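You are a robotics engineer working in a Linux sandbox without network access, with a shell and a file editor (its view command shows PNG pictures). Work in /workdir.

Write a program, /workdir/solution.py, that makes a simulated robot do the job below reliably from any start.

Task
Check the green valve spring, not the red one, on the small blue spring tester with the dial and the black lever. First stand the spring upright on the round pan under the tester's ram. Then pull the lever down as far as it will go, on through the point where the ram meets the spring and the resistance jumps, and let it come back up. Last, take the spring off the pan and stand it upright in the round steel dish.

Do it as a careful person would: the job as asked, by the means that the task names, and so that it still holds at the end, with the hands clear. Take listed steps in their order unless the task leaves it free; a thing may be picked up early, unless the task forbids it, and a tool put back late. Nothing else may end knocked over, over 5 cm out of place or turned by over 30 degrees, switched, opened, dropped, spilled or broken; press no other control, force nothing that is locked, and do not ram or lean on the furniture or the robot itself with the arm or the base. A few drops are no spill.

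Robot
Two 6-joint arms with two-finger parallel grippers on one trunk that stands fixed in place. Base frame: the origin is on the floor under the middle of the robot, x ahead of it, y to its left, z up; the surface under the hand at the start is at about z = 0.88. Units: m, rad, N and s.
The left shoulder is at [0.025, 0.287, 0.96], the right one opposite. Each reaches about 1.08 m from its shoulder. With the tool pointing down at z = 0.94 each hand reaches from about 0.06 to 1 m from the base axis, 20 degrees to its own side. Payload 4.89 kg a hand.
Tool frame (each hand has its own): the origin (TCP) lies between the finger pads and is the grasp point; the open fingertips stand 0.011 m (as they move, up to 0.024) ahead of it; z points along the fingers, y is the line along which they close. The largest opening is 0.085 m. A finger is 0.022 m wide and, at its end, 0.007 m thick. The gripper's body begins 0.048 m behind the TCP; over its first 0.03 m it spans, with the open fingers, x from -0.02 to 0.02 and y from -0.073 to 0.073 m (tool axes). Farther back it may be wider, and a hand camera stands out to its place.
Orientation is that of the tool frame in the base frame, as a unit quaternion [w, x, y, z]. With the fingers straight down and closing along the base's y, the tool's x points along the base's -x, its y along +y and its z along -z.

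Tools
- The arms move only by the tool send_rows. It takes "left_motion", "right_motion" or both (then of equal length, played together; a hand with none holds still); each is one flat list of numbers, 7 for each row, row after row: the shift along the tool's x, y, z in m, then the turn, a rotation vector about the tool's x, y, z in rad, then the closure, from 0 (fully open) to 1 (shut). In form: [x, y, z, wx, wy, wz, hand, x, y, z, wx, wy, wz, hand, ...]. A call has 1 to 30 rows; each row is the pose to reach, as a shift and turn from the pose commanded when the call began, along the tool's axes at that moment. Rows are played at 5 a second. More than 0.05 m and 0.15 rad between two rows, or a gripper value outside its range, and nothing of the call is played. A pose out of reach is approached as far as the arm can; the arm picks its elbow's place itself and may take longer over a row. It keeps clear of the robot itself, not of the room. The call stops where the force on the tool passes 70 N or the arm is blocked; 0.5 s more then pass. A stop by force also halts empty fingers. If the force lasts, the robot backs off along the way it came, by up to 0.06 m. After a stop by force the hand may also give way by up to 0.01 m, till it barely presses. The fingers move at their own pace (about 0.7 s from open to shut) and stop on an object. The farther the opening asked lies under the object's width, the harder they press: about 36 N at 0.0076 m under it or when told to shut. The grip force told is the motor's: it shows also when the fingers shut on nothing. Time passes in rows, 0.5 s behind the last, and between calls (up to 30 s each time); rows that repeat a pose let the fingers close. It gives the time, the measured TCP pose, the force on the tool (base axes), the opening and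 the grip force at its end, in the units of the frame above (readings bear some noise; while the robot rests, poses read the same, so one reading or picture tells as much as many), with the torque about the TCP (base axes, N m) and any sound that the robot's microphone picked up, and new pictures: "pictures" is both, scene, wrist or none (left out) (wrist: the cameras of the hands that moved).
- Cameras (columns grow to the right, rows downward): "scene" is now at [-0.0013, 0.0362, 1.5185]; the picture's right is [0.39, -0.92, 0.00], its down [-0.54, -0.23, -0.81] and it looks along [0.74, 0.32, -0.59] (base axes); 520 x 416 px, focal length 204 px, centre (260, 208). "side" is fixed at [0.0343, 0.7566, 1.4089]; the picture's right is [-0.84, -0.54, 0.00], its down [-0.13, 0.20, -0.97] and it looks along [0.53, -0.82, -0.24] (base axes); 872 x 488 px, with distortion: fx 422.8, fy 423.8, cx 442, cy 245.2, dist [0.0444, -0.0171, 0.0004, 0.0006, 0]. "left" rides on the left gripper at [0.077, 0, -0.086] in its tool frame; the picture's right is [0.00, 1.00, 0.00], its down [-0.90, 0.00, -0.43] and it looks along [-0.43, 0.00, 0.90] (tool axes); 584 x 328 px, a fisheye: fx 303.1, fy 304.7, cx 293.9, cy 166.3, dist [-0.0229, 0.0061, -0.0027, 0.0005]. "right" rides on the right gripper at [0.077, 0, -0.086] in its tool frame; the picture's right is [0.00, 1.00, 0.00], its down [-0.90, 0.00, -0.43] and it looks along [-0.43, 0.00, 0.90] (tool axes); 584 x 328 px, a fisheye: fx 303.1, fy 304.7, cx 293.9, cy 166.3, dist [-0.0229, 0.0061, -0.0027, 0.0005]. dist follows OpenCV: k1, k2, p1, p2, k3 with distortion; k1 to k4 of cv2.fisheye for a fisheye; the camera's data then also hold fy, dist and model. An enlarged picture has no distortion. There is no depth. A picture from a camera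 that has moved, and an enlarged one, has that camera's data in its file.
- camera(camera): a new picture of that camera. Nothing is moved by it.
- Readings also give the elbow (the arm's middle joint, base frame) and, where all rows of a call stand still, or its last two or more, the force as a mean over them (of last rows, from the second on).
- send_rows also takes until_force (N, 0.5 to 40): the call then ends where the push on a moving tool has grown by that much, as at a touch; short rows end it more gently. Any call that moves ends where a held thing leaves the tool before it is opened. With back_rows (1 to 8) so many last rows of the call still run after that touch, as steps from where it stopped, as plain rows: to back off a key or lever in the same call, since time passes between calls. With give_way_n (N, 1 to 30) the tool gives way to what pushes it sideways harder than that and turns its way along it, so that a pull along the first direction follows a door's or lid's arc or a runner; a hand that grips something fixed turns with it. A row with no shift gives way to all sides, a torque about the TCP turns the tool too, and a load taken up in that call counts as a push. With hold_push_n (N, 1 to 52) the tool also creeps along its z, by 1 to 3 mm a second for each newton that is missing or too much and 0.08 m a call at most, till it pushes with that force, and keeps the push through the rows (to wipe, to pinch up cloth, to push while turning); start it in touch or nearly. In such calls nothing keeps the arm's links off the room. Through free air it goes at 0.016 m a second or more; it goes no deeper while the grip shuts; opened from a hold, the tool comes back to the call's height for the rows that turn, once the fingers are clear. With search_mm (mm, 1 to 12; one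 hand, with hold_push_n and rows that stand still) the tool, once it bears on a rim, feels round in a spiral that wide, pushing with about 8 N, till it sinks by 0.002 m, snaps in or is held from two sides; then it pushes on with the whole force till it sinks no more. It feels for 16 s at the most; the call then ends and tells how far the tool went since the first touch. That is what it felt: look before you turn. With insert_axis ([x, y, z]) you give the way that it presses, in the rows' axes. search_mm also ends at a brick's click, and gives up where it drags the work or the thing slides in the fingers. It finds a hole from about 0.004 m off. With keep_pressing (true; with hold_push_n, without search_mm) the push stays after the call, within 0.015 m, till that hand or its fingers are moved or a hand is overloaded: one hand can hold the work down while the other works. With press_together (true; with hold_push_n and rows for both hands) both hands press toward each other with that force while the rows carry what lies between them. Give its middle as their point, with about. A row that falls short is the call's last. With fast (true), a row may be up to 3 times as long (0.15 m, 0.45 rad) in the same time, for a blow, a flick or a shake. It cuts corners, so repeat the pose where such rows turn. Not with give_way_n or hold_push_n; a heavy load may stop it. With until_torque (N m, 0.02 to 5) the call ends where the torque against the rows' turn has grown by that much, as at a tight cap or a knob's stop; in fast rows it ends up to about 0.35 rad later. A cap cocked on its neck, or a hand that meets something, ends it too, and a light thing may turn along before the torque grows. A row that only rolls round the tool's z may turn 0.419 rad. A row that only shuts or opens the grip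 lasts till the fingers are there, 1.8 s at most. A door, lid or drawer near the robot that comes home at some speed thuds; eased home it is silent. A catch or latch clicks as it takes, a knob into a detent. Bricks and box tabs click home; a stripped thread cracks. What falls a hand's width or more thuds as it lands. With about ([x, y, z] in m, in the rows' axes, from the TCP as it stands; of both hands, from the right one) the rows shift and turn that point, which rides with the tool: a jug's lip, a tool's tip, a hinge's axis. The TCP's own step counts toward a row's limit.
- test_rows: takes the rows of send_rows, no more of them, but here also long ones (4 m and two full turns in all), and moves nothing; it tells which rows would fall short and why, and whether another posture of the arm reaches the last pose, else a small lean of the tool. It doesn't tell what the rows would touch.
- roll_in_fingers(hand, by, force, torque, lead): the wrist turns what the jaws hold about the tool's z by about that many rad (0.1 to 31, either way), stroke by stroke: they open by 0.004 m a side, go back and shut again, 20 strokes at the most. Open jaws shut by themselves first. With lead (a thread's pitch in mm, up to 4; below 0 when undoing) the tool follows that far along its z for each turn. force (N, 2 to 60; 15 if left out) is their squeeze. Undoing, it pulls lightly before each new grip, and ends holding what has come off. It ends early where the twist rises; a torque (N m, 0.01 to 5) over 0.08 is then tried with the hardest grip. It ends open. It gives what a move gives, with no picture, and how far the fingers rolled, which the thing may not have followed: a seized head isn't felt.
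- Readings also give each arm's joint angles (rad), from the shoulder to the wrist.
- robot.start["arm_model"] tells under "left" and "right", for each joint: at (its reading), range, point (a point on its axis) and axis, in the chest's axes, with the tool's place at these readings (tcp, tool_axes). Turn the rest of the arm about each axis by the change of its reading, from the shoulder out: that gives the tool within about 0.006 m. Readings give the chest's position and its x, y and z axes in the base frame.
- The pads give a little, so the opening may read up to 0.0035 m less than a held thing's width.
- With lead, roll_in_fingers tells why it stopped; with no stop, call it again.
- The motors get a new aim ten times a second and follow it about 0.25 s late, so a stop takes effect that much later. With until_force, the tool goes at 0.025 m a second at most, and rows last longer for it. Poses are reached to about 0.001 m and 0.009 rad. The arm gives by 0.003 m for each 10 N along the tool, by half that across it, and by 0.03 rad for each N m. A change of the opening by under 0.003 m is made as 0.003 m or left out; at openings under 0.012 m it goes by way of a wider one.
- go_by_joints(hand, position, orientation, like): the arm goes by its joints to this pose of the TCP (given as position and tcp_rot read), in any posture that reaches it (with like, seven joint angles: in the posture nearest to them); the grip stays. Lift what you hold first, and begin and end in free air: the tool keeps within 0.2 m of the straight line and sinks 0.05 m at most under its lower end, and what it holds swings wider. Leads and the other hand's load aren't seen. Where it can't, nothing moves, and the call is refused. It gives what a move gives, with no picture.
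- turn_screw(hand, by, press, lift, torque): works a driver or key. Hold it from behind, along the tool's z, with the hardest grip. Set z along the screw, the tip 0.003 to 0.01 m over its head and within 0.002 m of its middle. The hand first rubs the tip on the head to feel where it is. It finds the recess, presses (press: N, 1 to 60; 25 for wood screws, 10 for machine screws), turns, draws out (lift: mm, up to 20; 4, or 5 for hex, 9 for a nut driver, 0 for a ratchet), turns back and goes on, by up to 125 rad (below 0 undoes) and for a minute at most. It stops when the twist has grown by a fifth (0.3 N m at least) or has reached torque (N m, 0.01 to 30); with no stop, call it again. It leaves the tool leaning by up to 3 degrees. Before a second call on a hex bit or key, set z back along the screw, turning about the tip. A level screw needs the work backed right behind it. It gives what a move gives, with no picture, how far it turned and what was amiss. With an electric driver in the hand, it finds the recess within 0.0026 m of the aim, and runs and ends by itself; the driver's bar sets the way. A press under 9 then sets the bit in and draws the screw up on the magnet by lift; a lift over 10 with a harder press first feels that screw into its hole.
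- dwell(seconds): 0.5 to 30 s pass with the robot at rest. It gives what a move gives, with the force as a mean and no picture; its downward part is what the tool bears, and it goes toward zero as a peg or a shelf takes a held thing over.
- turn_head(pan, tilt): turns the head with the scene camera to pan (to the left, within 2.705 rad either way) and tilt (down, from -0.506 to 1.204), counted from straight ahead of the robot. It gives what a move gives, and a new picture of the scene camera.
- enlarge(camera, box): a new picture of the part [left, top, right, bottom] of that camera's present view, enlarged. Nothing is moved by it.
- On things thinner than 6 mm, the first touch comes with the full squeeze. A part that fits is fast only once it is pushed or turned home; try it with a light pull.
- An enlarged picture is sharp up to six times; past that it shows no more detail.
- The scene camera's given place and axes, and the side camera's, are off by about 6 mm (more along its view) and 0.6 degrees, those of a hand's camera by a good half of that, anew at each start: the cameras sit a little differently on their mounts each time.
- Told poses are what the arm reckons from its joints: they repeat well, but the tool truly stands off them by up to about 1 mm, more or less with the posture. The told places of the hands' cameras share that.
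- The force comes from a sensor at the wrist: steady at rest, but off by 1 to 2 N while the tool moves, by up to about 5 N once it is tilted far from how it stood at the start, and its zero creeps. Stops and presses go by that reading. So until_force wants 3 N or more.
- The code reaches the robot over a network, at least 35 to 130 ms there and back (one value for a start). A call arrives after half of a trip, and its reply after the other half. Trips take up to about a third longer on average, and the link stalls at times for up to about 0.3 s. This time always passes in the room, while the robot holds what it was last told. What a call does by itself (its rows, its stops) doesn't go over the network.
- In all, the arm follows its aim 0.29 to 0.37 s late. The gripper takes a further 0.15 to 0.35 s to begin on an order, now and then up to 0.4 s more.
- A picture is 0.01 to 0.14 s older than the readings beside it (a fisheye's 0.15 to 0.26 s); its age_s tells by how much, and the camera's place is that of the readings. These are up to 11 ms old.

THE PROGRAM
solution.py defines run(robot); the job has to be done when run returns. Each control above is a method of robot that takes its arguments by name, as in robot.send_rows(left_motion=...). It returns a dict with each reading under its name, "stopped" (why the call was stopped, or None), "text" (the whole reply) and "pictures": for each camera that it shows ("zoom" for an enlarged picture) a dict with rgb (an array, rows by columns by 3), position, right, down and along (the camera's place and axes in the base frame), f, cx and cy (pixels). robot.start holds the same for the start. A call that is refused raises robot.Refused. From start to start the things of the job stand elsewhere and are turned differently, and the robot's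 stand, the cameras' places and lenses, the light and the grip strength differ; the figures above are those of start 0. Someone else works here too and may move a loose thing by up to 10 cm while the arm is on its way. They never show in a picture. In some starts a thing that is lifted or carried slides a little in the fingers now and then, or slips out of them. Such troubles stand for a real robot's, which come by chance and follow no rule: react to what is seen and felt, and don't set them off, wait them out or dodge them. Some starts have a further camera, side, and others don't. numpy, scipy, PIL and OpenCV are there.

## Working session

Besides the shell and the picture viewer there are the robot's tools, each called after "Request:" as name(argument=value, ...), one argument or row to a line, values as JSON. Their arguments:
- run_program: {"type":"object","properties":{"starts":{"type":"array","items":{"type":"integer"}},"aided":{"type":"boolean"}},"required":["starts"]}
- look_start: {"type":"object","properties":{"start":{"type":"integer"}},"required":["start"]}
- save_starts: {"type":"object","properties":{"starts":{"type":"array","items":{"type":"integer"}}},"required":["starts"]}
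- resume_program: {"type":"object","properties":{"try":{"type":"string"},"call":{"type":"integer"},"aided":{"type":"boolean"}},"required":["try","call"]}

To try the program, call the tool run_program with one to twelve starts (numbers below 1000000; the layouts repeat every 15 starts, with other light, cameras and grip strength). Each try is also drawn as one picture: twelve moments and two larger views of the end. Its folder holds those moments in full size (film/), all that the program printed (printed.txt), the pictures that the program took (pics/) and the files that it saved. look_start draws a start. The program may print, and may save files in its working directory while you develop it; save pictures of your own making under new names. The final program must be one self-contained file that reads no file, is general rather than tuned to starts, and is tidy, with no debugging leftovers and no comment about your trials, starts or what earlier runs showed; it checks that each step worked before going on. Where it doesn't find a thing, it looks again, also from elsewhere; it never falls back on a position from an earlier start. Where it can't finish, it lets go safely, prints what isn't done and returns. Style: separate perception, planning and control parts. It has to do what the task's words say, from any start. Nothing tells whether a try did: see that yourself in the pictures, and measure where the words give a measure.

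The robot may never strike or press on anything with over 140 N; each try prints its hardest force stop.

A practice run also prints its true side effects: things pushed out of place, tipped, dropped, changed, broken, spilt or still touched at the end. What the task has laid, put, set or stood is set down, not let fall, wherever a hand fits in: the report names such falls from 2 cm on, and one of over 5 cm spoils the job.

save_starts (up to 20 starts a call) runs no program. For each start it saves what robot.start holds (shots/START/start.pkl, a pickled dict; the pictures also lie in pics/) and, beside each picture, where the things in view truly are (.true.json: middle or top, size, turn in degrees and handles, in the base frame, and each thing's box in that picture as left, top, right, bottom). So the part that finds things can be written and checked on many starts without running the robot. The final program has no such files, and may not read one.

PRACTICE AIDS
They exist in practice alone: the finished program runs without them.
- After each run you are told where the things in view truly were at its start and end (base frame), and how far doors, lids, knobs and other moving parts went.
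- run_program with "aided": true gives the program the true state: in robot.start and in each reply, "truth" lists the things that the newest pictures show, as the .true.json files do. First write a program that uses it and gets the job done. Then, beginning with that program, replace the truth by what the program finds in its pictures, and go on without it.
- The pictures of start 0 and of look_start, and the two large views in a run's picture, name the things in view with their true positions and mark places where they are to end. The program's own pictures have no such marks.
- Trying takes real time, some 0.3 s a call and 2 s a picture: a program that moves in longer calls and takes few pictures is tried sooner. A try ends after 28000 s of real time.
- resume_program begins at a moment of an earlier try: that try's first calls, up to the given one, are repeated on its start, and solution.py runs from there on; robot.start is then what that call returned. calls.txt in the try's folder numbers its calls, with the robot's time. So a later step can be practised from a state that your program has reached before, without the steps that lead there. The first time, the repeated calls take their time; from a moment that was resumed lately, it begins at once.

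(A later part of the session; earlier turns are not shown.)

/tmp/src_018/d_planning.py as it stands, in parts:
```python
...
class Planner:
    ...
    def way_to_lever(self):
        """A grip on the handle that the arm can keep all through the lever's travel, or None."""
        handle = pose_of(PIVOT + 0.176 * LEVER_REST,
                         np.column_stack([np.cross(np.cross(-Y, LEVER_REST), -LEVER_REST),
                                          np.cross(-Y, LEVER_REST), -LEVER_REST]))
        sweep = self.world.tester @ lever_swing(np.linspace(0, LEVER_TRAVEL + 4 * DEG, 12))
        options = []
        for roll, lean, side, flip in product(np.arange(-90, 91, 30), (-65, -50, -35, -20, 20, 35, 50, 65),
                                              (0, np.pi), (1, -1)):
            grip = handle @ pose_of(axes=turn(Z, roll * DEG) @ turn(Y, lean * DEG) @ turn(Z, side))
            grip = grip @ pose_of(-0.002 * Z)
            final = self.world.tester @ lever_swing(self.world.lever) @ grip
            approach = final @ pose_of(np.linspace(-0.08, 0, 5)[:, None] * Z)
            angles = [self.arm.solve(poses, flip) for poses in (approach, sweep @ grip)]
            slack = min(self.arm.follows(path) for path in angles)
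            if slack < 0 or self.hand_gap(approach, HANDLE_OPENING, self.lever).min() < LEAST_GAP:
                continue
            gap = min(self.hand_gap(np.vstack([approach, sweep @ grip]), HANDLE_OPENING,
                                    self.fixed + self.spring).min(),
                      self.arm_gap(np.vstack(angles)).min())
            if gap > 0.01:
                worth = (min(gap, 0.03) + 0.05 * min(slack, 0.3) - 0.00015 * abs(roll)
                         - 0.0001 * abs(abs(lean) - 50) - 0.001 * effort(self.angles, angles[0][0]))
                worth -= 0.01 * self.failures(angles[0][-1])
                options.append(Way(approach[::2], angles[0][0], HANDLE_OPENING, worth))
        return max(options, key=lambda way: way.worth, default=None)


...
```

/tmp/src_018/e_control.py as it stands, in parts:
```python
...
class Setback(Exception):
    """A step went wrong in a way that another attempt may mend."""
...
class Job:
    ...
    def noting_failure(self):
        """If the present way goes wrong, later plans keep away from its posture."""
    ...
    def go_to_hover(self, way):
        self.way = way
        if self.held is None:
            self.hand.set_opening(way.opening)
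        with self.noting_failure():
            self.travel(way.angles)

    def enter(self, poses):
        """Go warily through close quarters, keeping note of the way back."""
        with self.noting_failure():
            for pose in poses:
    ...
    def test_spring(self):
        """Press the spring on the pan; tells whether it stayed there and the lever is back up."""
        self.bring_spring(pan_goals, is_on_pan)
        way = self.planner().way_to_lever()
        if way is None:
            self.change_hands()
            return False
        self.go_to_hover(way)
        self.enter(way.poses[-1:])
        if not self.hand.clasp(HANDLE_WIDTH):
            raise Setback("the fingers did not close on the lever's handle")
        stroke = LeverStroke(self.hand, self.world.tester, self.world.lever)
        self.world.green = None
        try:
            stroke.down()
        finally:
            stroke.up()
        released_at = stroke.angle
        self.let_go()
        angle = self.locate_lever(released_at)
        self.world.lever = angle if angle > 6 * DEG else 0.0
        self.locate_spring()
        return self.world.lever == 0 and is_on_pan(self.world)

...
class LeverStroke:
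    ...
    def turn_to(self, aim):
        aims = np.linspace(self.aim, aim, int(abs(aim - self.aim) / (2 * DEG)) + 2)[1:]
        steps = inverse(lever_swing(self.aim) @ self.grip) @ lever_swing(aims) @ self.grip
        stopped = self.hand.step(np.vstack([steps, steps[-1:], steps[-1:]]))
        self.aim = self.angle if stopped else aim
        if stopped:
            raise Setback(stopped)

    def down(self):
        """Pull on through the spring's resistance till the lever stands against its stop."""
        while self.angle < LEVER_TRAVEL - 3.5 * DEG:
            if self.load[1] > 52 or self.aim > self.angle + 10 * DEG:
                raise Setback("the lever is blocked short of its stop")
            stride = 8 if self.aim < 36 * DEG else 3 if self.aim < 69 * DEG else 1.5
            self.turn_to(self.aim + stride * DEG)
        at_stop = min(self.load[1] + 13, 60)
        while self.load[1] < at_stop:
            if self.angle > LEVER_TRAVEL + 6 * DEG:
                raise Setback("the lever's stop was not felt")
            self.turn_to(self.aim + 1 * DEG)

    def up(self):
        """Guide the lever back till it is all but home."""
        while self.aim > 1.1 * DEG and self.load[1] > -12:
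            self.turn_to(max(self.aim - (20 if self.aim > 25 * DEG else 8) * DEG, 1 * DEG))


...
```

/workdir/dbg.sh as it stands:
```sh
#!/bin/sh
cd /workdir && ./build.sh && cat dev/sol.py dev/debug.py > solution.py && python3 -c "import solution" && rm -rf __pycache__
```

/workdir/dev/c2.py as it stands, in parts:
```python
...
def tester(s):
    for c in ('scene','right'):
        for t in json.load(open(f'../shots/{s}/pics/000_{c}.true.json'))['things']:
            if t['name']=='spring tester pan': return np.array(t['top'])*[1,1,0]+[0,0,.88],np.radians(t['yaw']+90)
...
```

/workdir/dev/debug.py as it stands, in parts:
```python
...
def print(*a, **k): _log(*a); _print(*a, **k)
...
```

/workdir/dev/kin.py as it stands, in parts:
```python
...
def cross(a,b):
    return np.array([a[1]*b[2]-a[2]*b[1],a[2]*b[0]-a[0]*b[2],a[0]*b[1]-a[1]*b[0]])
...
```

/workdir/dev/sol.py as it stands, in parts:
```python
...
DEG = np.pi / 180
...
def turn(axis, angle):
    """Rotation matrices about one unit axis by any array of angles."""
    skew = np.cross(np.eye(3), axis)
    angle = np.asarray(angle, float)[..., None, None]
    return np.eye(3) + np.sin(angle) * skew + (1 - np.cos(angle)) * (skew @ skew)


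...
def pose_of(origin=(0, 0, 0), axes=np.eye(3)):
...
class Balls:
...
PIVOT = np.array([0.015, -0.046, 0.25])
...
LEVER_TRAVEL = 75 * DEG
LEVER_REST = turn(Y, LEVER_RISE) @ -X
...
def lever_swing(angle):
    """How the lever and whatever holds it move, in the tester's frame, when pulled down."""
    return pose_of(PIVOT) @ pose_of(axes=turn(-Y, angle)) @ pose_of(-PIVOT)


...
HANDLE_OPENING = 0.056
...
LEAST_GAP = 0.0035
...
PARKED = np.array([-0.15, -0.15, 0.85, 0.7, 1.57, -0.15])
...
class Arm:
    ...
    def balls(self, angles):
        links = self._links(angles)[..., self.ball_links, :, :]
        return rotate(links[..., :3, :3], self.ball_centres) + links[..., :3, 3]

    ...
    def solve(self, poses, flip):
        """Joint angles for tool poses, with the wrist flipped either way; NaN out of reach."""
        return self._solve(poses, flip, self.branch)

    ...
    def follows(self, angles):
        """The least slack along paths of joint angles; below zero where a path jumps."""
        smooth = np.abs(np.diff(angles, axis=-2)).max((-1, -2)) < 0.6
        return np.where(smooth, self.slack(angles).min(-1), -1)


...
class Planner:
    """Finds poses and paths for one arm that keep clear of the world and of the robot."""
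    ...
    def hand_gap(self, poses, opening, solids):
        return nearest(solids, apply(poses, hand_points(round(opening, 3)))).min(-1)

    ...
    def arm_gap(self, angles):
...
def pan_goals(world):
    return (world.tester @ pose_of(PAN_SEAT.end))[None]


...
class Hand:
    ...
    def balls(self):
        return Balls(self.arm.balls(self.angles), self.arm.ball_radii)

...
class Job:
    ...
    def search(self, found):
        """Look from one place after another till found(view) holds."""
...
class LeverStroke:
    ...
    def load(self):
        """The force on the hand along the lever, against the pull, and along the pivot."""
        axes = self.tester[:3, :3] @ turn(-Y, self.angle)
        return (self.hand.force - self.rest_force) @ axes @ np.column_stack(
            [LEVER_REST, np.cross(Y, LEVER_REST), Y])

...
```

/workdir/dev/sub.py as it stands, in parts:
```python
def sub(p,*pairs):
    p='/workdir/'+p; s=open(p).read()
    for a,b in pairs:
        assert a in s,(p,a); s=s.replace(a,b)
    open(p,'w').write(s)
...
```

```bash
cd /workdir && cat src/a_geometry.py src/b_shapes.py; cat dev/debug.py
```

```text
"""Check the green valve spring on the spring tester and stand it in the steel dish.

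The file has five parts: geometry, the shapes of the things, perception (pictures to
poses), planning (poses to collision-free paths) and control (paths to robot calls).
Units are m, rad, N and s; poses are 4 x 4 matrices in the robot's base frame.
"""
from contextlib import contextmanager, suppress
from copy import copy
from dataclasses import dataclass, replace
from functools import cached_property, lru_cache
from itertools import product

import cv2
import numpy as np
from scipy import ndimage
from scipy.spatial.transform import Rotation

# ======================================================================================
# Geometry
# ======================================================================================

X, Y, Z = np.eye(3)
DEG = np.pi / 180


def unit(vectors):
    vectors = np.asarray(vectors, float)
    return vectors / (np.linalg.norm(vectors, axis=-1, keepdims=True) + 1e-12)


def dot(a, b):
    return np.sum(a * b, axis=-1)


def wrap(angle):
    return (angle + np.pi) % (2 * np.pi) - np.pi


def ramp(value, zero, one):
    return np.clip((value - zero) / (one - zero), 0, 1)


def turn(axis, angle):
    """Rotation matrices about one unit axis by any array of angles."""
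    skew = np.cross(np.eye(3), axis)
    angle = np.asarray(angle, float)[..., None, None]
    return np.eye(3) + np.sin(angle) * skew + (1 - np.cos(angle)) * (skew @ skew)


def rotate(axes, vectors):
    return np.sum(axes * np.asarray(vectors, float)[..., None, :], axis=-1)


def angle_about(axis, a, b):
    return np.arctan2(dot(np.cross(a, b), axis), dot(a, b) - dot(a, axis) * dot(b, axis))


def pose_of(origin=(0, 0, 0), axes=np.eye(3)):
    origin = np.asarray(origin, float)
    shape = np.broadcast_shapes(origin.shape[:-1], axes.shape[:-2])
    pose = np.broadcast_to(np.eye(4), shape + (4, 4)).copy()
    pose[..., :3, :3] = axes
    pose[..., :3, 3] = origin
    return pose


def inverse(pose):
    axes = np.swapaxes(pose[..., :3, :3], -1, -2)
    return pose_of(-rotate(axes, pose[..., :3, 3]), axes)


def apply(pose, points):
    """Points (n, 3) carried by poses (..., 4, 4), as an array (..., n, 3)."""
    axes = np.swapaxes(pose[..., :3, :3], -1, -2)
    return np.asarray(points, float) @ axes + pose[..., None, :3, 3]


def shifted(pose, shift):
    return pose_of(pose[..., :3, 3] + shift, pose[..., :3, :3])


def halfway(start, end):
    return shifted(start, (end - start)[:3, 3] / 2)


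def nudge(values):
    """The pose for a shift and a rotation vector, six numbers in all."""
    return pose_of(values[:3], Rotation.from_rotvec(values[3:]).as_matrix())


def difference(start, end):
    """Shift and rotation vector from one pose to another, in the first one's axes."""
    step = inverse(start) @ end
    return step[..., :3, 3], Rotation.from_matrix(step[..., :3, :3]).as_rotvec()


def line(start, end, step):
    """Poses on the straight way from start (left out) to end."""
    shift, spin = difference(start, end)
    count = int(max(np.linalg.norm(shift) / step, np.linalg.norm(spin) / (3 * step))) + 1
    parts = np.arange(1, count + 1)[:, None] / count
    return start @ pose_of(parts * shift, Rotation.from_rotvec(parts * spin).as_matrix())


def is_near(pose, other, distance, angle):
    shift, spin = difference(pose, other)
    return np.linalg.norm(shift) < distance and np.linalg.norm(spin) < angle


def axes_along(axis):
    """Some right-handed axes whose z is the given direction."""
    axis = unit(axis)
    side = unit(np.cross(axis, X if abs(axis[2]) > 0.7 else Z))
    return np.column_stack([np.cross(side, axis), side, axis])


def tool_axes(heading, pitch):
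    """Tool axes with a level closing line, the camera on top and the fingers pitched down."""
    return turn(Z, heading) @ turn(Y, pitch) @ np.column_stack([Z, -Y, X])


@dataclass(frozen=True)
class Box:
    low: tuple
    high: tuple

    def distance(self, points):
        gap = np.maximum(self.low - points, points - self.high)
        return np.linalg.norm(np.maximum(gap, 0), axis=-1) + np.minimum(gap.max(-1), 0)

    def skin(self, step):
        """Points spread over the surface."""
        points = lattice(*[np.linspace(a, b, int((b - a) / step) + 2)
                           for a, b in zip(self.low, self.high)])
        return points[self.distance(points) > -1e-6]


@dataclass(frozen=True)
class Rod:
    """A cylinder between two points; with a bore it is a tube."""
    start: np.ndarray
    end: np.ndarray
    radius: float
    bore: float = 0.0

    def distance(self, points):
        length = np.linalg.norm(self.end - self.start)
        offset = points - self.start
        along = offset @ ((self.end - self.start) / length)
        across = np.sqrt(np.maximum(dot(offset, offset) - along ** 2, 0))
        radial = across - self.radius
        if self.bore:
            radial = np.maximum(radial, self.bore - across)
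        axial = np.abs(along - length / 2) - length / 2
        outside = np.hypot(np.maximum(radial, 0), np.maximum(axial, 0))
        return outside + np.minimum(np.maximum(radial, axial), 0)

    def skin(self, step):
        """Points spread over the side."""
        axes = axes_along(self.end - self.start)
        angles = np.linspace(0, 2 * np.pi, int(2 * np.pi * self.radius / step) + 7)[:-1]
        ring = self.radius * turn(Z, angles)[:, :, 0] @ axes.T
        count = int(np.linalg.norm(self.end - self.start) / step) + 2
        return (np.linspace(self.start, self.end, count)[:, None] + ring).reshape(-1, 3)


@dataclass(frozen=True)
class Balls:
    centres: np.ndarray
    radii: np.ndarray

    def distance(self, points):
        squares = (dot(points, points)[..., None] - 2 * points @ self.centres.T
                   + dot(self.centres, self.centres))
        return np.min(np.sqrt(np.abs(squares)) - self.radii, axis=-1)


class Group:
    """Solids that share a frame. Far from them the distance is a lower bound."""

    def __init__(self, pose, solids):
        self.pose, self.solids = pose, solids
        skin = np.vstack([solid.skin(0.03) for solid in solids])
        self.bounds = Box(skin.min(0) - 0.003, skin.max(0) + 0.003)

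    def distance(self, points):
        local = (points - self.pose[:3, 3]) @ self.pose[:3, :3]
        gaps = np.array(self.bounds.distance(local))
        near = gaps < 0.08
        gaps[near] = nearest(self.solids, local[near])
        return gaps


def nearest(solids, points):
    return np.min([solid.distance(points) for solid in solids], axis=0)


def trace(solids, origins, rays):
    """How far each ray runs before it meets one of the solids, up to about 2 m."""
    depth = np.zeros(np.broadcast_shapes(np.shape(origins), np.shape(rays))[:-1])
    for _ in range(25):
        depth += np.clip(nearest(solids, origins + depth[..., None] * rays), 0, 2 - depth)
    return depth


def lattice(*ticks):
    """All combinations of the given values, one to a row."""
    return np.stack(np.meshgrid(*ticks, indexing="ij"), -1).reshape(-1, len(ticks))

# ======================================================================================
# Shapes of the things and of the hand
# ======================================================================================

BENCH_HEIGHT = 0.88  # nominal; the fit of the tester gives the real one

# The spring's frame: origin under its foot, z up to its steel cap.
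SPRING_RADIUS = 0.018
SPRING_LENGTH = 0.0485
SPRING_DISC = 0.0035
CAP_HOLE_RADIUS = 0.004
COIL_RADIUS = 0.0172
SPRING = Rod(0 * Z, SPRING_LENGTH * Z, SPRING_RADIUS)
UPSIDE_DOWN = pose_of(SPRING_LENGTH * Z, turn(Y, np.pi))

# The dish's frame: origin on the bench under its middle.
DISH_RADIUS = 0.075
DISH_HEIGHT = 0.037
DISH_FLOOR = 0.014
DISH_FLOOR_RADIUS = 0.064
DISH = (Rod(0 * Z, DISH_FLOOR * Z, DISH_FLOOR_RADIUS),
        Rod(0 * Z, DISH_HEIGHT * Z, DISH_RADIUS, DISH_FLOOR_RADIUS + 0.002))

# The tester's frame: origin on the bench under the pan, x to its back, z up.
PLATE = Box((-0.084, -0.09, 0.0), (0.144, 0.09, 0.005))
BASE = Box((-0.06, -0.065, 0.0), (0.115, 0.065, 0.07))
HEAD = Box((-0.025, -0.03, 0.2165), (0.11, 0.03, 0.276))
CASTING_FILLET = 0.008
PAN = Rod(0.07 * Z, 0.0795 * Z, 0.04)
PAN_SEAT = Rod(PAN.start, 0.085 * Z, PAN.radius)  # a spring's foot rests at its top
RAM_FOOT = Rod(0.156 * Z, 0.163 * Z, 0.0335)
RAM = Rod(0.163 * Z, 0.31 * Z, 0.009)
RAM_TRAVEL = 0.04
COLUMN = Rod(np.array([0.085, 0, 0.07]), np.array([0.085, 0, 0.3]), 0.016)
DIAL = Rod(np.array([-0.059, 0, 0.037]), np.array([-0.067, 0, 0.0394]), 0.034)
DIAL_FACE_RADIUS = 0.03
PIVOT = np.array([0.015, -0.046, 0.25])
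HUB = Rod(PIVOT + 0.02 * Y, PIVOT - 0.012 * Y, 0.015)
LEVER_RISE = 55 * DEG
LEVER_TRAVEL = 75 * DEG
LEVER_REST = turn(Y, LEVER_RISE) @ -X
LEVER_SHAFT = Rod(PIVOT, PIVOT + 0.12 * LEVER_REST, 0.008)
LEVER_HANDLE = Rod(PIVOT + 0.115 * LEVER_REST, PIVOT + 0.2 * LEVER_REST, 0.0135)
TESTER_BACK = 0.15
TESTER_BODY = (PLATE, BASE, HEAD, PAN, RAM_FOOT, RAM, COLUMN, DIAL, HUB)
TESTER_LEVER = (LEVER_SHAFT, LEVER_HANDLE)

# The robot's beam and camera mast in the base frame, and its hand in the tool frame.
TRUNK = (Box((-0.2, -0.58, 0.0), (0.2, 0.58, 0.82)), Rod(0.8 * Z, 1.65 * Z, 0.09))
FULL_OPENING = 0.085
OPEN_PAD = Box((-0.011, 0.0425, -0.0265), (0.011, 0.0492, 0.011))
HAND_CAMERA = pose_of((0.077, 0, -0.086),
                      np.column_stack([Y, unit((-0.9, 0, -0.43)), unit((-0.43, 0, 0.9))]))


def lever_swing(angle):
    """How the lever and whatever holds it move, in the tester's frame, when pulled down."""
    return pose_of(PIVOT) @ pose_of(axes=turn(-Y, angle)) @ pose_of(-PIVOT)


def finger_boxes(opening):
    """Pads, knuckles and links of both fingers in the tool frame."""
    half = opening / 2
    tip = 0.024 - 0.013 * (opening / FULL_OPENING) ** 2
    spans = [(0.011, half, half + 0.008, tip - 0.04, tip),
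             (0.008, half + 0.004, half + 0.013, tip - 0.045, tip - 0.008),
             (0.0145, 0.8 * half, half + 0.014, tip - 0.056, tip - 0.038),
             (0.0195, 0.007, 0.7 * half + 0.016, -0.08, tip - 0.056),
             (0.012, half, half + 0.0315, tip - 0.07, tip - 0.045),
             (0.0135, 0.03, max(0.069, half + 0.031), -0.094, -0.052)]
    return [Box((-x, min(side * a, side * b), back), (x, max(side * a, side * b), front))
            for side in (-1, 1) for x, a, b, back, front in spans]


HAND_BODY = (Box((-0.02, -0.043, -0.095), (0.02, 0.043, -0.048)),
             Box((-0.028, -0.038, -0.095), (0.028, 0.038, -0.078)),
             Rod(-0.094 * Z, -0.19 * Z, 0.039),
             Box((-0.054, -0.032, -0.12), (-0.03, 0.032, -0.08)),
             Rod(np.array([0.0766, 0, -0.0852]), np.array([0.088, 0, -0.109]), 0.016),
             Rod(np.array([0.037, 0, -0.12]), np.array([0.075, 0, -0.1]), 0.007))
HAND_BALLS = Balls(np.array([[0, 0, -0.15], [-0.01, 0, -0.1], [0.082, 0, -0.097], [0, 0, -0.005],
                             [0, 0.04, -0.055], [0, -0.04, -0.055]]),
                   np.array([0.045, 0.052, 0.024, 0.05, 0.038, 0.038]))


@lru_cache
def hand_points(opening):
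    """Points spread over the outside of the hand."""
    fingers = finger_boxes(opening)
    points = np.vstack([box.skin(0.013) for box in fingers] + [part.skin(0.018) for part in HAND_BODY])
    return points[nearest(fingers + list(HAND_BODY), points) > -0.001]


def spring_middle(pose):
    return apply(pose, [SPRING_LENGTH / 2 * Z])[..., 0, :]


def is_held_by_ends(held):
    return abs(held[1, 2]) > 0.7


def is_between_pads(held):
    axis = apply(held, np.linspace(SPRING.start, SPRING.end, 20))
    return Box((-0.011, -0.02, -0.018), (0.011, 0.02, 0.022)).distance(axis).min() < 0.006


def is_upright(pose):
    return pose[2, 2] > 0.9


def is_lying(pose):
    return abs(pose[2, 2]) < 0.5


def is_same_stance(pose, other, distance):
    return (np.linalg.norm(spring_middle(pose) - spring_middle(other)) < distance
            and pose[:3, 2] @ other[:3, 2] > 0.98)




# ---- dev-only tracing ----
import pickle as _pk, time as _time, traceback as _tb
np.set_printoptions(precision=4, suppress=True, linewidth=170)
_S = dict(views=[], truth={}, job=None, n=0)
def _log(*a):
    j = _S['job']
    with open('log.txt', 'a') as f: _print('[%3d %5.1f]' % (_S['n'], j.hand.readings['clock'] if j else 0), *a, file=f)
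_print = print
def print(*a, **k): _log(*a); _print(*a, **k)
def _wrap(cls, name, after=None, before=None):
    f = getattr(cls, name)
    def g(self, *a, **k):
        if before: before(self, *a, **k)
        t = _time.process_time(); r = f(self, *a, **k)
        if after: after(self, r, _time.process_time() - t, *a, **k)
        return r
    setattr(cls, name, g)
class _Robot:
    def __init__(s, r): s._r = r; s.start = r.start; s.Refused = r.Refused
    def __getattr__(s, n):
        f = getattr(s._r, n)
        def g(**k):
            _S['n'] += 1; rep = f(**k)
            if rep.get('pictures'): _S['last_truth'] = rep.get('truth')
            if rep.get('stopped'): _log('STOP', rep['stopped'][:90])
            return rep
        return g
def _view_after(self, v, t, camera, box, *hand):
    v.n = _S['n']; v.truth = _S.get('last_truth') or []; j = _S['job']
    _S['views'].append(dict(n=v.n, camera=camera, wide=box is None, rgb=cv2.imencode('.png', v.rgb)[1], told=v.told, focal=v.focal, centre=v.centre, fisheye=v.fisheye, truth=v.truth, tool=j.hand.pose, opening=j.hand.opening, held=j.held, mount=self.mounts[camera].copy(), tester=j.world and j.world.tester, dish=j.world and j.world.dish))
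_wrap(Eyes, '_view', _view_after)
def _err(v, name, p, key):
    c = [(p - np.array(t[key])) * 1e3 for t in getattr(v, 'truth', []) if t['name'] == name]
    return min(c, key=np.linalg.norm).round(1) if c else p.round(3)
_upd = World.update
def _update(self, v, holding=False):
    d, r = self.dish, self.reds; ok = _upd(self, v, holding)
    _log(' see#%d' % getattr(v, 'n', -1), v.camera, 'G', (_err(v, 'valve spring', apply(self.green, [.017 * Z])[0], 'centre'), round(float(self.green[2, 2]))) if ok else '-',
         'R', _err(v, 'valve spring', apply(self.reds[-1], [.017 * Z])[0], 'centre') if self.reds is not r else '-', 'D', _err(v, 'parts dish', self.dish + .014 * Z, 'top') if self.dish is not d else '-')
    return ok
World.update = _update
def _way(w): 
    if w is None: return None
    f = w.poses[-1]; return 'at %s z %s y %s open %.0f worth %.1f q5 %.1f' % (f[:3, 3].round(3), f[:3, 2].round(2), f[:3, 1].round(2), w.opening * 1e3, w.worth * 1e3, w.angles[4])
_wrap(Planner, 'next_transfer', lambda s, r, t, *a: _log('transfer %.1fs' % t, r and (_way(r.pick), r.direct)))
_wrap(Planner, 'way_to_unload', lambda s, r, t, *a: _log('unload %.1fs' % t, _way(r)))
_wrap(Planner, 'way_to_lever', lambda s, r, t, *a: _log('lever %.1fs' % t, _way(r)))
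_wrap(Planner, 'travel', lambda s, r, t, goal, *a: _log('travel %.1fs' % t, goal.round(2), r and (len(r[0]), round(float(r[1].min()), 3))))
def _survey(s, r, t):
    tr = [x for v in s.views for x in getattr(v, 'truth', []) if x['name'] == 'spring tester pan']; T = s.world.tester
    _log('survey', r, s.hand.name, 'tester', ((T[:3, 3] - [*tr[0]['top'][:2], .88]) * 1e3).round(1) if tr else T[:3, 3], 'yaw %.2f' % (np.arctan2(T[1, 0], T[0, 0]) / DEG), 'mount', s.eyes.mounts[s.hand.name])
_wrap(Job, 'survey', _survey)
def _held(s): 
    h = s.held; tr = [(apply(inverse(s.hand.pose), [t['centre']])[0] * 1e3).round(1) for t in _S.get('last_truth') or [] if t['name'] == 'valve spring']
    return 'c %s pitch %.1f' % ((apply(h, [.017 * Z])[0] * 1e3).round(1), np.arctan2(-h[2, 2], h[0, 2]) / DEG) + ' true %s' % tr[:1]
_wrap(Job, 'grip_stays', lambda s, r, t: _log('grip', r, _held(s), 'w', s.hand.opening))
_wrap(Hand, 'feel', lambda s, r, t, goal, **k: _log('feel', r, 'left %.1f' % ((s.pose[2, 3] - goal[2, 3]) * 1e3), 'F', s.force, 'T', s.torque))
_wrap(Hand, 'clasp', lambda s, r, t, w: _log('clasp', r, s.opening, s._reading('finger_force'), 'F', s.force))
_wrap(LeverStroke, 'turn_to', lambda s, r, t, *a: _log('  aim %.1f is %.1f' % (s.aim / DEG, s.angle / DEG), s.load.round(1), 'T', s.hand.torque, s.hand.opening))
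_fl = find_lever
def find_lever(*a):
    r = _fl(*a); _log('lever at', r and round(r / DEG, 1)); return r
_fm = fit_hand_mount
def fit_hand_mount(*a):
    r = _fm(*a); _log('pads', r[0][:3] * 1e3, round(r[1], 2)); return r
_fo = find_spring_by_outline
def find_spring_by_outline(*a):
    r = _fo(*a); _log('by outline', r is not None); return r
_fh = find_held_spring
def find_held_spring(*a):
    r = _fh(*a)
    if r is None: _log('HELD NOT SEEN')
    return r
_mv = Hand.play
def _move(s, poses, *a, **k):
    goal = poses[-1] if len(poses) else None
    try: _mv(s, poses, *a, **k)
    except Setback: _log('move miss', difference(s.pose, goal), s.force, s.angles, ''); raise
Hand.play = _move
_init = Job.__init__
def _job(self, robot): _init(self, robot); _S['job'] = self
Job.__init__ = _job
_run = run
def run(robot):
    try: _run(_Robot(robot))
    except Exception: _tb.print_exc(file=__import__('sys').stdout)
    finally:
        _pk.dump(_S['views'], open('views.pkl', 'wb')); _log('END')
```

```bash
cd /workdir && ls runs | tail -40 | tr '\n' ' '; cat > /tmp/lv.py <<'E'
import glob,re
for d in sorted(glob.glob('runs/01[4-8]_start*')):
    try: L=open(d+'/log.txt').read().splitlines()
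    except: continue
    out=[];ff=None;z=None;prev=-1;done=False
    for l in L:
        if '] lever ' in l and ' z ' in l and not out: z=l.split(' z ')[1].split('open')[0]
        m=re.search(r'clasp True ([\d.]+) ([\d.]+)',l)
        if m and not out: ff=m.group(2)
        m=re.search(r'aim ([\d.]+) is ([-\d.]+) \[(.*?)\]',l)
        if m and not done:
            a,i=float(m.group(1)),float(m.group(2)); f=[float(x) for x in m.group(3).split()]
            if a<prev: done=True; continue
            prev=a
            if a>38: out.append((a,i,f[1]))
    print(d[5:],ff,z,'\n   ',' '.join('%.1f/%.1f:%.0f'%o for o in out[:1]+[o for o in out if o[0]>69]))
E
python3 /tmp/lv.py; grep -h -i "lever\|ram" runs/018_start110/*.txt | grep -v "aim\|^\[" | head
```

```text
011_start5 011_start6 011_start7 012_start7 013_start7 014_start13 014_start3 014_start5 014_start6 014_start7 015_start13 015_start3 015_start5 015_start6 015_start7 015_start8 016_start10 016_start11 016_start12 016_start14 016_start15 016_start16 016_start17 016_start19 016_start9 017_start11 017_start16 017_start17 018_start100 018_start101 018_start102 018_start103 018_start104 018_start105 018_start106 018_start107 018_start108 018_start109 018_start110 018_start111 017_start11 32.9 [-0.13  0.78 -0.61] y [0.71 0.5  0.5 ]  
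    40.0/39.3:3 70.0/69.1:5 71.5/70.6:5 73.0/72.1:5 74.0/73.0:5 75.0/73.9:5 76.0/74.6:8 77.0/75.0:13 78.0/75.3:18
017_start16 31.7 [-0.13  0.78 -0.61] y [0.71 0.5  0.5 ]  
    40.0/39.3:2 70.0/69.0:5 71.5/70.5:5 73.0/71.9:4 74.0/73.1:5 75.0/73.7:6 76.0/74.3:11 77.0/74.7:17 78.0/74.8:23
017_start17 41.0 [-0.13  0.78 -0.61] y [0.71 0.5  0.5 ]  
    40.0/38.7:3 70.0/68.7:2 71.5/70.4:3 73.0/71.7:3 74.0/72.8:2 75.0/73.6:2 76.0/74.2:8 77.0/74.6:13 78.0/74.9:19
018_start100 30.8 [-0.13  0.78 -0.61] y [0.71 0.5  0.5 ]  
    40.0/39.8:0 70.0/69.4:4 71.5/70.7:5 73.0/72.1:4 74.0/73.2:4 75.0/74.1:4 76.0/74.8:8 77.0/75.2:14 78.0/75.5:19
018_start101 21.4 [-0.13  0.78 -0.61] y [0.71 0.5  0.5 ]  
    40.0/38.7:2 70.0/68.8:3 71.5/70.3:4 73.0/71.9:3 74.0/72.8:4 75.0/73.8:4 76.0/74.5:8 77.0/74.8:13 78.0/75.0:18
018_start102 20.3 [-0.12  0.79 -0.61] y [0.71 0.49 0.5 ]  
    40.0/39.7:4 70.0/69.3:9 71.5/70.8:8 73.0/72.3:8 74.0/73.2:9 75.0/74.0:9 76.0/74.6:15 77.0/74.8:19 78.0/75.2:26
018_start103 25.7 [-0.13  0.79 -0.61] y [0.71 0.5  0.5 ]  
    40.0/39.4:4 70.0/69.3:6 71.5/70.7:6 73.0/72.2:5 74.0/73.3:6 75.0/74.0:6 76.0/74.7:11 77.0/74.9:16 78.0/75.2:23
018_start104 43.2 [-0.13  0.79 -0.61] y [0.71 0.5  0.5 ]  
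    40.0/39.5:2 70.0/69.0:5 71.5/70.5:5 73.0/71.9:4 74.0/72.9:5 75.0/74.0:5 76.0/74.7:8 77.0/75.0:12 78.0/75.5:18
018_start105 31.4 [-0.14 -0.78 -0.61] y [-0.7   0.51 -0.5 ]  
    40.0/39.9:2 70.0/69.5:6 71.5/71.2:5 73.0/72.4:6 74.0/73.3:5 75.0/74.4:6 76.0/75.1:8 77.0/75.6:14 78.0/75.8:20
018_start106 25.7 [-0.13  0.79 -0.61] y [0.71 0.5  0.5 ]  
    40.0/39.1:1 70.0/69.0:1 71.5/70.6:2 73.0/72.0:2 74.0/72.9:2 75.0/73.7:1 76.0/74.6:4 77.0/75.1:10 78.0/75.4:15
018_start107 37.2 [-0.13  0.78 -0.61] y [0.71 0.5  0.5 ]  
    40.0/38.4:7 70.0/68.5:6 71.5/70.2:6 73.0/71.5:6 74.5/73.1:7 75.5/73.9:8 76.5/74.3:14 77.5/74.6:19 78.5/74.7:25
018_start108 37.2 [-0.13  0.78 -0.61] y [0.71 0.5  0.5 ]  
    40.0/39.7:1 70.0/69.3:4 71.5/70.8:3 73.0/72.3:4 74.0/73.4:4 75.0/74.2:6 76.0/74.6:10 77.0/75.0:17
018_start109 22.2 [-0.13  0.79 -0.61] y [0.71 0.5  0.5 ]  
    40.0/39.2:4 70.0/68.9:6 71.5/70.1:6 73.0/71.7:7 74.0/72.8:6 75.0/73.7:7 76.0/74.6:9 77.0/75.0:13 78.0/75.3:19 79.0/75.7:26
018_start110 41.6 [-0.13 -0.78 -0.61] y [-0.71  0.5  -0.5 ]  
    40.0/39.5:2 70.0/69.2:4 71.5/70.8:4 73.0/72.1:4 74.0/73.1:4 75.0/74.2:5 76.0/74.7:10 77.0/75.1:13 78.0/75.4:20
018_start111 22.1 [-0.35  0.35 -0.87] y [ 0.71  0.71 -0.  ]  
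    40.0/39.7:0 70.0/68.5:7 71.5/70.0:7 73.0/71.4:7 74.5/72.8:7 75.5/73.8:8 76.5/74.2:12 77.5/74.7:17 78.5/75.7:17 79.5/76.5:17 80.5/77.7:17 81.5/78.4:17 82.5/80.4:10 83.5/82.0:7
```

```bash
cd /workdir && cat dev/p3.py; cat dev/worlds.py
```

```text
from util import *
from multiprocessing import Pool
W=pickle.load(open('/workdir/dev/worlds.pkl','rb'))
def case(a):
    run,s,k=a; rng=np.random.default_rng(k+1000*s); w0,A=W[run]; w=replace(w0)
    name=min(A,key=lambda n:np.linalg.norm(A[n].points[0]-w.tester[:3,3])); names=[name]+[n for n in A if n!=name]
    while True:
        todish=rng.random()<.5; a=w0.dish if todish else w0.green[:3,3]
        p=a+(w.tester@[-.08,0,0,1]-[*a,1])[:3]*rng.random()+[*rng.normal(0,.06,2),0]
        st=rng.choice([0,1,1,1,2])
        if k>=100: st=1; todish=True; p=w0.dish+[*rng.uniform(-.05,.05,2),0]
        if k>=100 and np.linalg.norm(p-w0.dish)<.025: continue
        g=resting_poses(np.array([*p[:2],rng.uniform(0,6.28),st*np.pi/2]),w.tester,w.supports())
        pts=apply(g,np.vstack([SPRING.skin(.005)]))
        if nearest(w.obstacles(),pts).min()>-.0015 and apply(inverse(w.tester),[p])[0][0]>-.345: break
    w.green=g; goals=dish_goals(w) if todish else pan_goals(w); log=[]; t=time.time(); q=np.array([.3,.1,1.8,.2,-1.8,0])
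    failed={n:[] for n in A}; held=None
    def fail(n,way): failed[n].append(A[n].solve(way.poses[-1],A[n].flip_of(way.angles)))
    for i in range(12):
        if held is None:
            for n in names:
                o=A[[m for m in A if m!=n][0]]; pl=Planner(w,A[n],q,Balls(o.balls(PARKED),o.ball_radii),None,failed[n]); tr=pl.next_transfer(goals)
                if tr: break
            if not tr: log.append('NONE'); break
            if not pl.travel(tr.pick.angles,tr.pick.opening): log.append('np'); fail(n,tr.pick); continue
            held=between_fingers(inverse(tr.pick.poses[-1])@w.green); log.append(n[0]+('E' if is_held_by_ends(held) else '')+'%d'%(tr.pick.opening*1e3))
            w.green=None; q=tr.pick.angles; tg=tr.goals
        pl=Planner(w,A[n],q,pl.robot[0],held,failed[n]); way=pl.way_to_unload(tg)
        if not way: log.append('NOUNLOAD'); break
        if not pl.travel(way.angles,grip_width(held)): log.append('np2'); fail(n,way); tg=goals; continue
        log[-1]+='x'*int(way.angles[4]*q[4]<0)
        w.green=way.poses[-1]@held; q=way.angles; held=None
        if (is_in_dish(w) if todish else is_on_pan(w)): log.append('ok'); break
    return s,k,st,apply(inverse(w.tester),[spring_middle(g)])[0].round(3),int(np.arctan2(g[1,2],g[0,2])/DEG),todish,log,round(time.time()-t),g
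if __name__=='__main__':
    with Pool(os.cpu_count()) as P: R=P.map(case,[(s,s,k) for s in range(15) for k in range(int(sys.argv[1]))] if sys.argv[1].isdigit() else [(s,s,k) for s,k in eval(sys.argv[1])],1)
    for r in R:
        if r[6][-1]!='ok' or len(sys.argv)>2: print(*r[:-1])
    from collections import Counter
    print(Counter(len(r[6])-1 if r[6][-1]=='ok' else r[6][-1] for r in R),np.percentile([r[7] for r in R],[50,90,100]))
    pickle.dump(R,open('/tmp/p3.pkl' if sys.argv[1].isdigit() else '/tmp/p3b.pkl','wb'))
from util import *
from multiprocessing import Pool
RUNS={**{s:f'011_start{s}' for s in range(8)},**{s:f'015_start{s}' for s in (3,5,6,7,8,13)},**{s%15:f'016_start{s}' for s in (9,10,11,12,14,15,16,17,19)}}
def one(s): return s,(run_world(RUNS[s])[0],arms(start(s)))
W=dict(Pool(2).map(one,range(15),1)); pickle.dump(W,open('worlds.pkl','wb'))
for s,(w,A) in W.items():
    L=lambda p:apply(inverse(w.tester),[p])[0][:2].round(3)
    print(s,'front %.3f'%w.clutter.front,'green',L(w.green[:3,3]),'dish',L(w.dish),'red',[L(r[:3,3]) for r in w.reds],'tester',w.tester[:2,3].round(2))
```

```bash
cd /workdir/dev && cat > lv.py <<'E'
from util import *
W=pickle.load(open('/workdir/dev/worlds.pkl','rb'))
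handle = pose_of(PIVOT + 0.176 * LEVER_REST, np.column_stack([np.cross(np.cross(-Y, LEVER_REST), -LEVER_REST), np.cross(-Y, LEVER_REST), -LEVER_REST]))
for s in [int(a) for a in sys.argv[1:]]:
    w0,A=W[s]; w=replace(w0); w.green=pan_goals(w)[0]
    print(s,w.tester[:3,3].round(2))
    for n in A:
        o=A[[m for m in A if m!=n][0]]; self=Planner(w,A[n],PARKED,Balls(o.balls(PARKED),o.ball_radii))
        sweep = self.world.tester @ lever_swing(np.linspace(0, LEVER_TRAVEL + 4 * DEG, 12)); res=[]
        for roll, lean, side, flip in product(np.arange(-90, 91, 15), (-80,-65, -50, -35, -20,0, 20, 35, 50, 65,80), (0, np.pi), (1, -1)):
            grip = handle @ pose_of(axes=turn(Z, roll * DEG) @ turn(Y, lean * DEG) @ turn(Z, side))
            grip = grip @ pose_of(-0.002 * Z)
            final = self.world.tester @ lever_swing(self.world.lever) @ grip
            approach = final @ pose_of(np.linspace(-0.08, 0, 5)[:, None] * Z)
            angles = [self.arm.solve(poses, flip) for poses in (approach, sweep @ grip)]
            slack = min(self.arm.follows(path) for path in angles)
            if slack < 0 or self.hand_gap(approach, HANDLE_OPENING, self.lever).min() < LEAST_GAP: continue
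            gap = min(self.hand_gap(np.vstack([approach, sweep @ grip]), HANDLE_OPENING, self.fixed + self.spring).min(), self.arm_gap(np.vstack(angles)).min())
            if gap>.005: res.append((int(roll),lean,int(side),flip,round(float(slack),2),int(gap*1e3)))
        print(' ',n,len(res),sorted(res,key=lambda r:abs(r[0]))[:14])
E
python3 lv.py 6 0 5 13
```

```text
6 [ 0.57 -0.57  0.88]
  left 0 []
  right 9 [(0, -80, 0, 1, 0.08, 51), (0, -80, 3, 1, 0.09, 32), (-15, -80, 3, 1, 0.1, 26), (75, 35, 0, 1, 0.11, 5), (75, 50, 0, 1, 0.16, 20), (-90, -65, 3, 1, 0.04, 12), (-90, -50, 3, 1, 0.07, 7), (90, 50, 0, 1, 0.07, 7), (90, 65, 0, 1, 0.04, 12)]
0 [0.7  0.1  0.88]
  left 18 [(-15, 50, 0, -1, 0.09, 8), (-15, 50, 3, -1, 0.09, 8), (-15, 65, 0, -1, 0.09, 5), (15, 65, 0, 1, 0.2, 11), (15, 65, 3, 1, 0.2, 11), (15, 80, 0, 1, 0.01, 36), (15, 80, 3, 1, 0.01, 36), (30, 50, 0, 1, 0.46, 22), (30, 50, 3, 1, 0.46, 22), (30, 65, 0, 1, 0.36, 67), (30, 65, 3, 1, 0.36, 67), (30, 80, 0, 1, 0.23, 67), (45, 35, 0, 1, 0.38, 9), (45, 35, 3, 1, 0.38, 9)]
  right 14 [(-15, -65, 0, 1, 0.23, 10), (-15, -65, 3, 1, 0.23, 10), (15, -80, 0, -1, 0.09, 32), (15, -80, 3, -1, 0.09, 31), (-30, -80, 0, 1, 0.16, 80), (-30, -80, 3, 1, 0.16, 80), (-30, -65, 0, 1, 0.35, 64), (-30, -65, 3, 1, 0.35, 64), (-30, -50, 0, 1, 0.56, 22), (-30, -50, 3, 1, 0.56, 22), (-45, -50, 0, 1, 0.21, 61), (-45, -50, 3, 1, 0.21, 60), (-45, -35, 0, 1, 0.39, 9), (-45, -35, 3, 1, 0.39, 9)]
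5 [0.7  0.1  0.88]
  left 19 [(-15, 50, 0, -1, 0.09, 11), (-15, 50, 3, -1, 0.09, 11), (-15, 65, 0, -1, 0.09, 16), (-15, 65, 3, -1, 0.09, 16), (15, 65, 0, 1, 0.2, 11), (15, 65, 3, 1, 0.2, 11), (15, 80, 0, 1, 0.0, 59), (15, 80, 3, 1, 0.0, 55), (30, 50, 0, 1, 0.46, 22), (30, 50, 3, 1, 0.46, 22), (30, 65, 0, 1, 0.36, 67), (30, 65, 3, 1, 0.36, 67), (30, 80, 0, 1, 0.23, 67), (45, 35, 0, 1, 0.38, 9)]
  right 18 [(-15, -65, 0, 1, 0.23, 5), (-15, -65, 3, 1, 0.23, 5), (15, -80, 0, -1, 0.09, 49), (15, -80, 3, -1, 0.09, 49), (15, -65, 0, -1, 0.34, 26), (15, -65, 3, -1, 0.34, 26), (15, -50, 0, -1, 0.19, 11), (15, -50, 3, -1, 0.19, 11), (-30, -80, 0, 1, 0.16, 80), (-30, -80, 3, 1, 0.16, 80), (-30, -65, 0, 1, 0.35, 64), (-30, -65, 3, 1, 0.35, 64), (-30, -50, 0, 1, 0.56, 22), (-30, -50, 3, 1, 0.56, 22)]
13 [ 0.76 -0.05  0.88]
  left 8 [(-15, 80, 0, -1, 0.15, 18), (-15, 80, 3, -1, 0.15, 18), (30, 50, 0, 1, 0.42, 13), (30, 50, 3, 1, 0.42, 13), (30, 65, 0, 1, 0.33, 36), (30, 65, 3, 1, 0.33, 36), (30, 80, 0, 1, 0.01, 67), (30, 80, 3, 1, 0.01, 55)]
  right 16 [(-15, -65, 0, 1, 0.15, 11), (-15, -65, 3, 1, 0.14, 11), (15, -65, 0, -1, 0.03, 18), (15, -65, 3, -1, 0.03, 18), (15, -50, 0, -1, 0.0, 11), (15, -50, 3, -1, 0.0, 11), (-30, -65, 0, 1, 0.29, 70), (-30, -65, 3, 1, 0.36, 70), (-30, -50, 0, 1, 0.51, 22), (-30, -50, 3, 1, 0.51, 22), (-45, -50, 0, 1, 0.08, 61), (-45, -50, 3, 1, 0.08, 61), (-45, -35, 0, 1, 0.4, 9), (-45, -35, 3, 1, 0.4, 9)]
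```

```bash
cd /workdir && cat dev/sub.py && python3 - <<'E'
import sys; sys.path.insert(0,'dev')
from sub import sub
sub('src/e_control.py',
('''        at_stop = min(self.load[1] + 13, 60)
        while self.load[1] < at_stop:
            if self.angle > LEVER_TRAVEL + 6 * DEG:
                raise Setback("the lever's stop was not felt")
            self.turn_to(self.aim + 1 * DEG)
''','''        sprung = self.load[1]
        # Past the lever's travel the fingers are sliding, and the load can grow no further.
        while self.load[1] < sprung + (13 if self.angle < LEVER_TRAVEL + 1 * DEG else 5):
            if self.angle > LEVER_TRAVEL + 4 * DEG:
                raise Setback("the lever's stop was not felt")
            self.turn_to(self.aim + 1 * DEG)
'''),
('if self.load[1] > 52 or','if self.load[1] > 48 or'),
('''        try:
            stroke.down()
        finally:
            stroke.up()
''','''        try:
            with self.noting_failure():
                stroke.down()
        finally:
            stroke.up()
'''))
sub('src/d_planning.py',
('''        for roll, lean, side, flip in product(np.arange(-90, 91, 30), (-65, -50, -35, -20, 20, 35, 50, 65),
                                              (0, np.pi), (1, -1)):
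''','''        leans = (-80, -65, -50, -35, -20, 20, 35, 50, 65, 80)
        for roll, lean, side, flip in product(range(-90, 91, 30), leans, (0, np.pi), (1, -1)):
'''))
E
./dbg.sh; grep -v "aim\|travel" runs/018_start100/log.txt | tail -32 | cut -c1-200
```

```text
def sub(p,*pairs):
    p='/workdir/'+p; s=open(p).read()
    for a,b in pairs:
        assert a in s,(p,a); s=s.replace(a,b)
    open(p,'w').write(s)
def between(p,a,b):
    s=open('/workdir/'+p).read(); i=s.index(a); return s[i:s.index(b,i)]
[ 37  74.0] grip True c [-5.9  0.  11.7] pitch 23.6 true [] w 0.0355
[ 39  77.9]  see#39 right G - R - D -
[ 39  77.9] grip True c [-5.8  0.  12.2] pitch 23.8 true [] w 0.0355
[ 41  81.8] STOP stopped in row 9 (right hand): the force on the tool changed by as much as was asked; the 
[ 41  84.2] feel True left 33.7 F [ 1.8 -1.1 -2.3] T [ 0.36 -0.29  0.27]
[ 46  91.5]  see#46 right G (array([ 0.754, -0.051,  0.983]), 1) R - D -
[ 46  91.5] lever 0.8s at [ 0.669 -0.097  1.276] z [-0.13  0.78 -0.61] y [0.71 0.5  0.5 ] open 56 worth 36.2 q5 0.7
[ 52 113.0] clasp True 0.0254 30.8 F [ 1.  -2.7 -1.2]
[ 86 179.6] lever at -1.2
[ 87 179.6]  see#87 right G (array([ 0.753, -0.05 ,  0.983]), 1) R - D -
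[ 87 179.6] transfer 1.7s ('at [ 0.746 -0.051  0.996] z [ 0.93  0.16 -0.34] y [ 0.17 -0.98  0.  ] open 56 worth 8.7 q5 -1.8', True)
[ 90 189.8]  see#90 right G (array([ 0.752, -0.051,  0.983]), 1) R - D -
[ 92 197.7]  see#92 right G (array([ 0.753, -0.051,  0.983]), 1) R - D -
[ 95 206.7]  see#95 right G (array([ 0.754, -0.051,  0.983]), 1) R - D -
[ 96 215.2] clasp True 0.0355 30.2 F [ 1.4 -1.2 -3.2]
[100 220.8]  see#100 right G - R - D -
[100 220.8] grip True c [-10.4   0.   12.5] pitch 20.3 true [] w 0.0355
[100 220.8] unload 0.4s at [0.649 0.179 0.926] z [ 0.72  0.6  -0.35] y [ 0.64 -0.77  0.  ] open 56 worth 12.7 q5 -1.5
[102 225.0]  see#102 right G - R [0.799 0.342 0.899] D -
[102 225.0] grip True c [-10.8   0.   13. ] pitch 20.6 true [] w 0.0355
[104 229.4]  see#104 right G - R - D -
[104 229.4] grip True c [-10.6   0.   12.7] pitch 20.6 true [] w 0.0355
[107 235.9] STOP stopped in row 10 (right hand): the force on the tool changed by as much as was asked; the
[107 238.6] feel True left 46.6 F [ 3.1 -0.4 -2.6] T [ 0.31 -0.16  0.28]
[113 246.5]  see#113 right G - R - D -
[114 246.5]  see#114 right G - R - D -
[115 246.5]  see#115 scene G - R [ 0.587 -0.171  0.898] D -
[117 256.6]  see#117 right G - R [ 0.588 -0.173  0.898] D [0.631 0.146 0.895]
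[118 256.6]  see#118 right G - R [ 0.589 -0.171  0.898] D [0.63  0.148 0.895]
[119 256.6]  see#119 scene G (array([0.647, 0.18 , 0.912]), 1) R - D [0.642 0.146 0.895]
[122 274.9] Done: the spring was tested and stands in the dish.
[122 274.9] END
```

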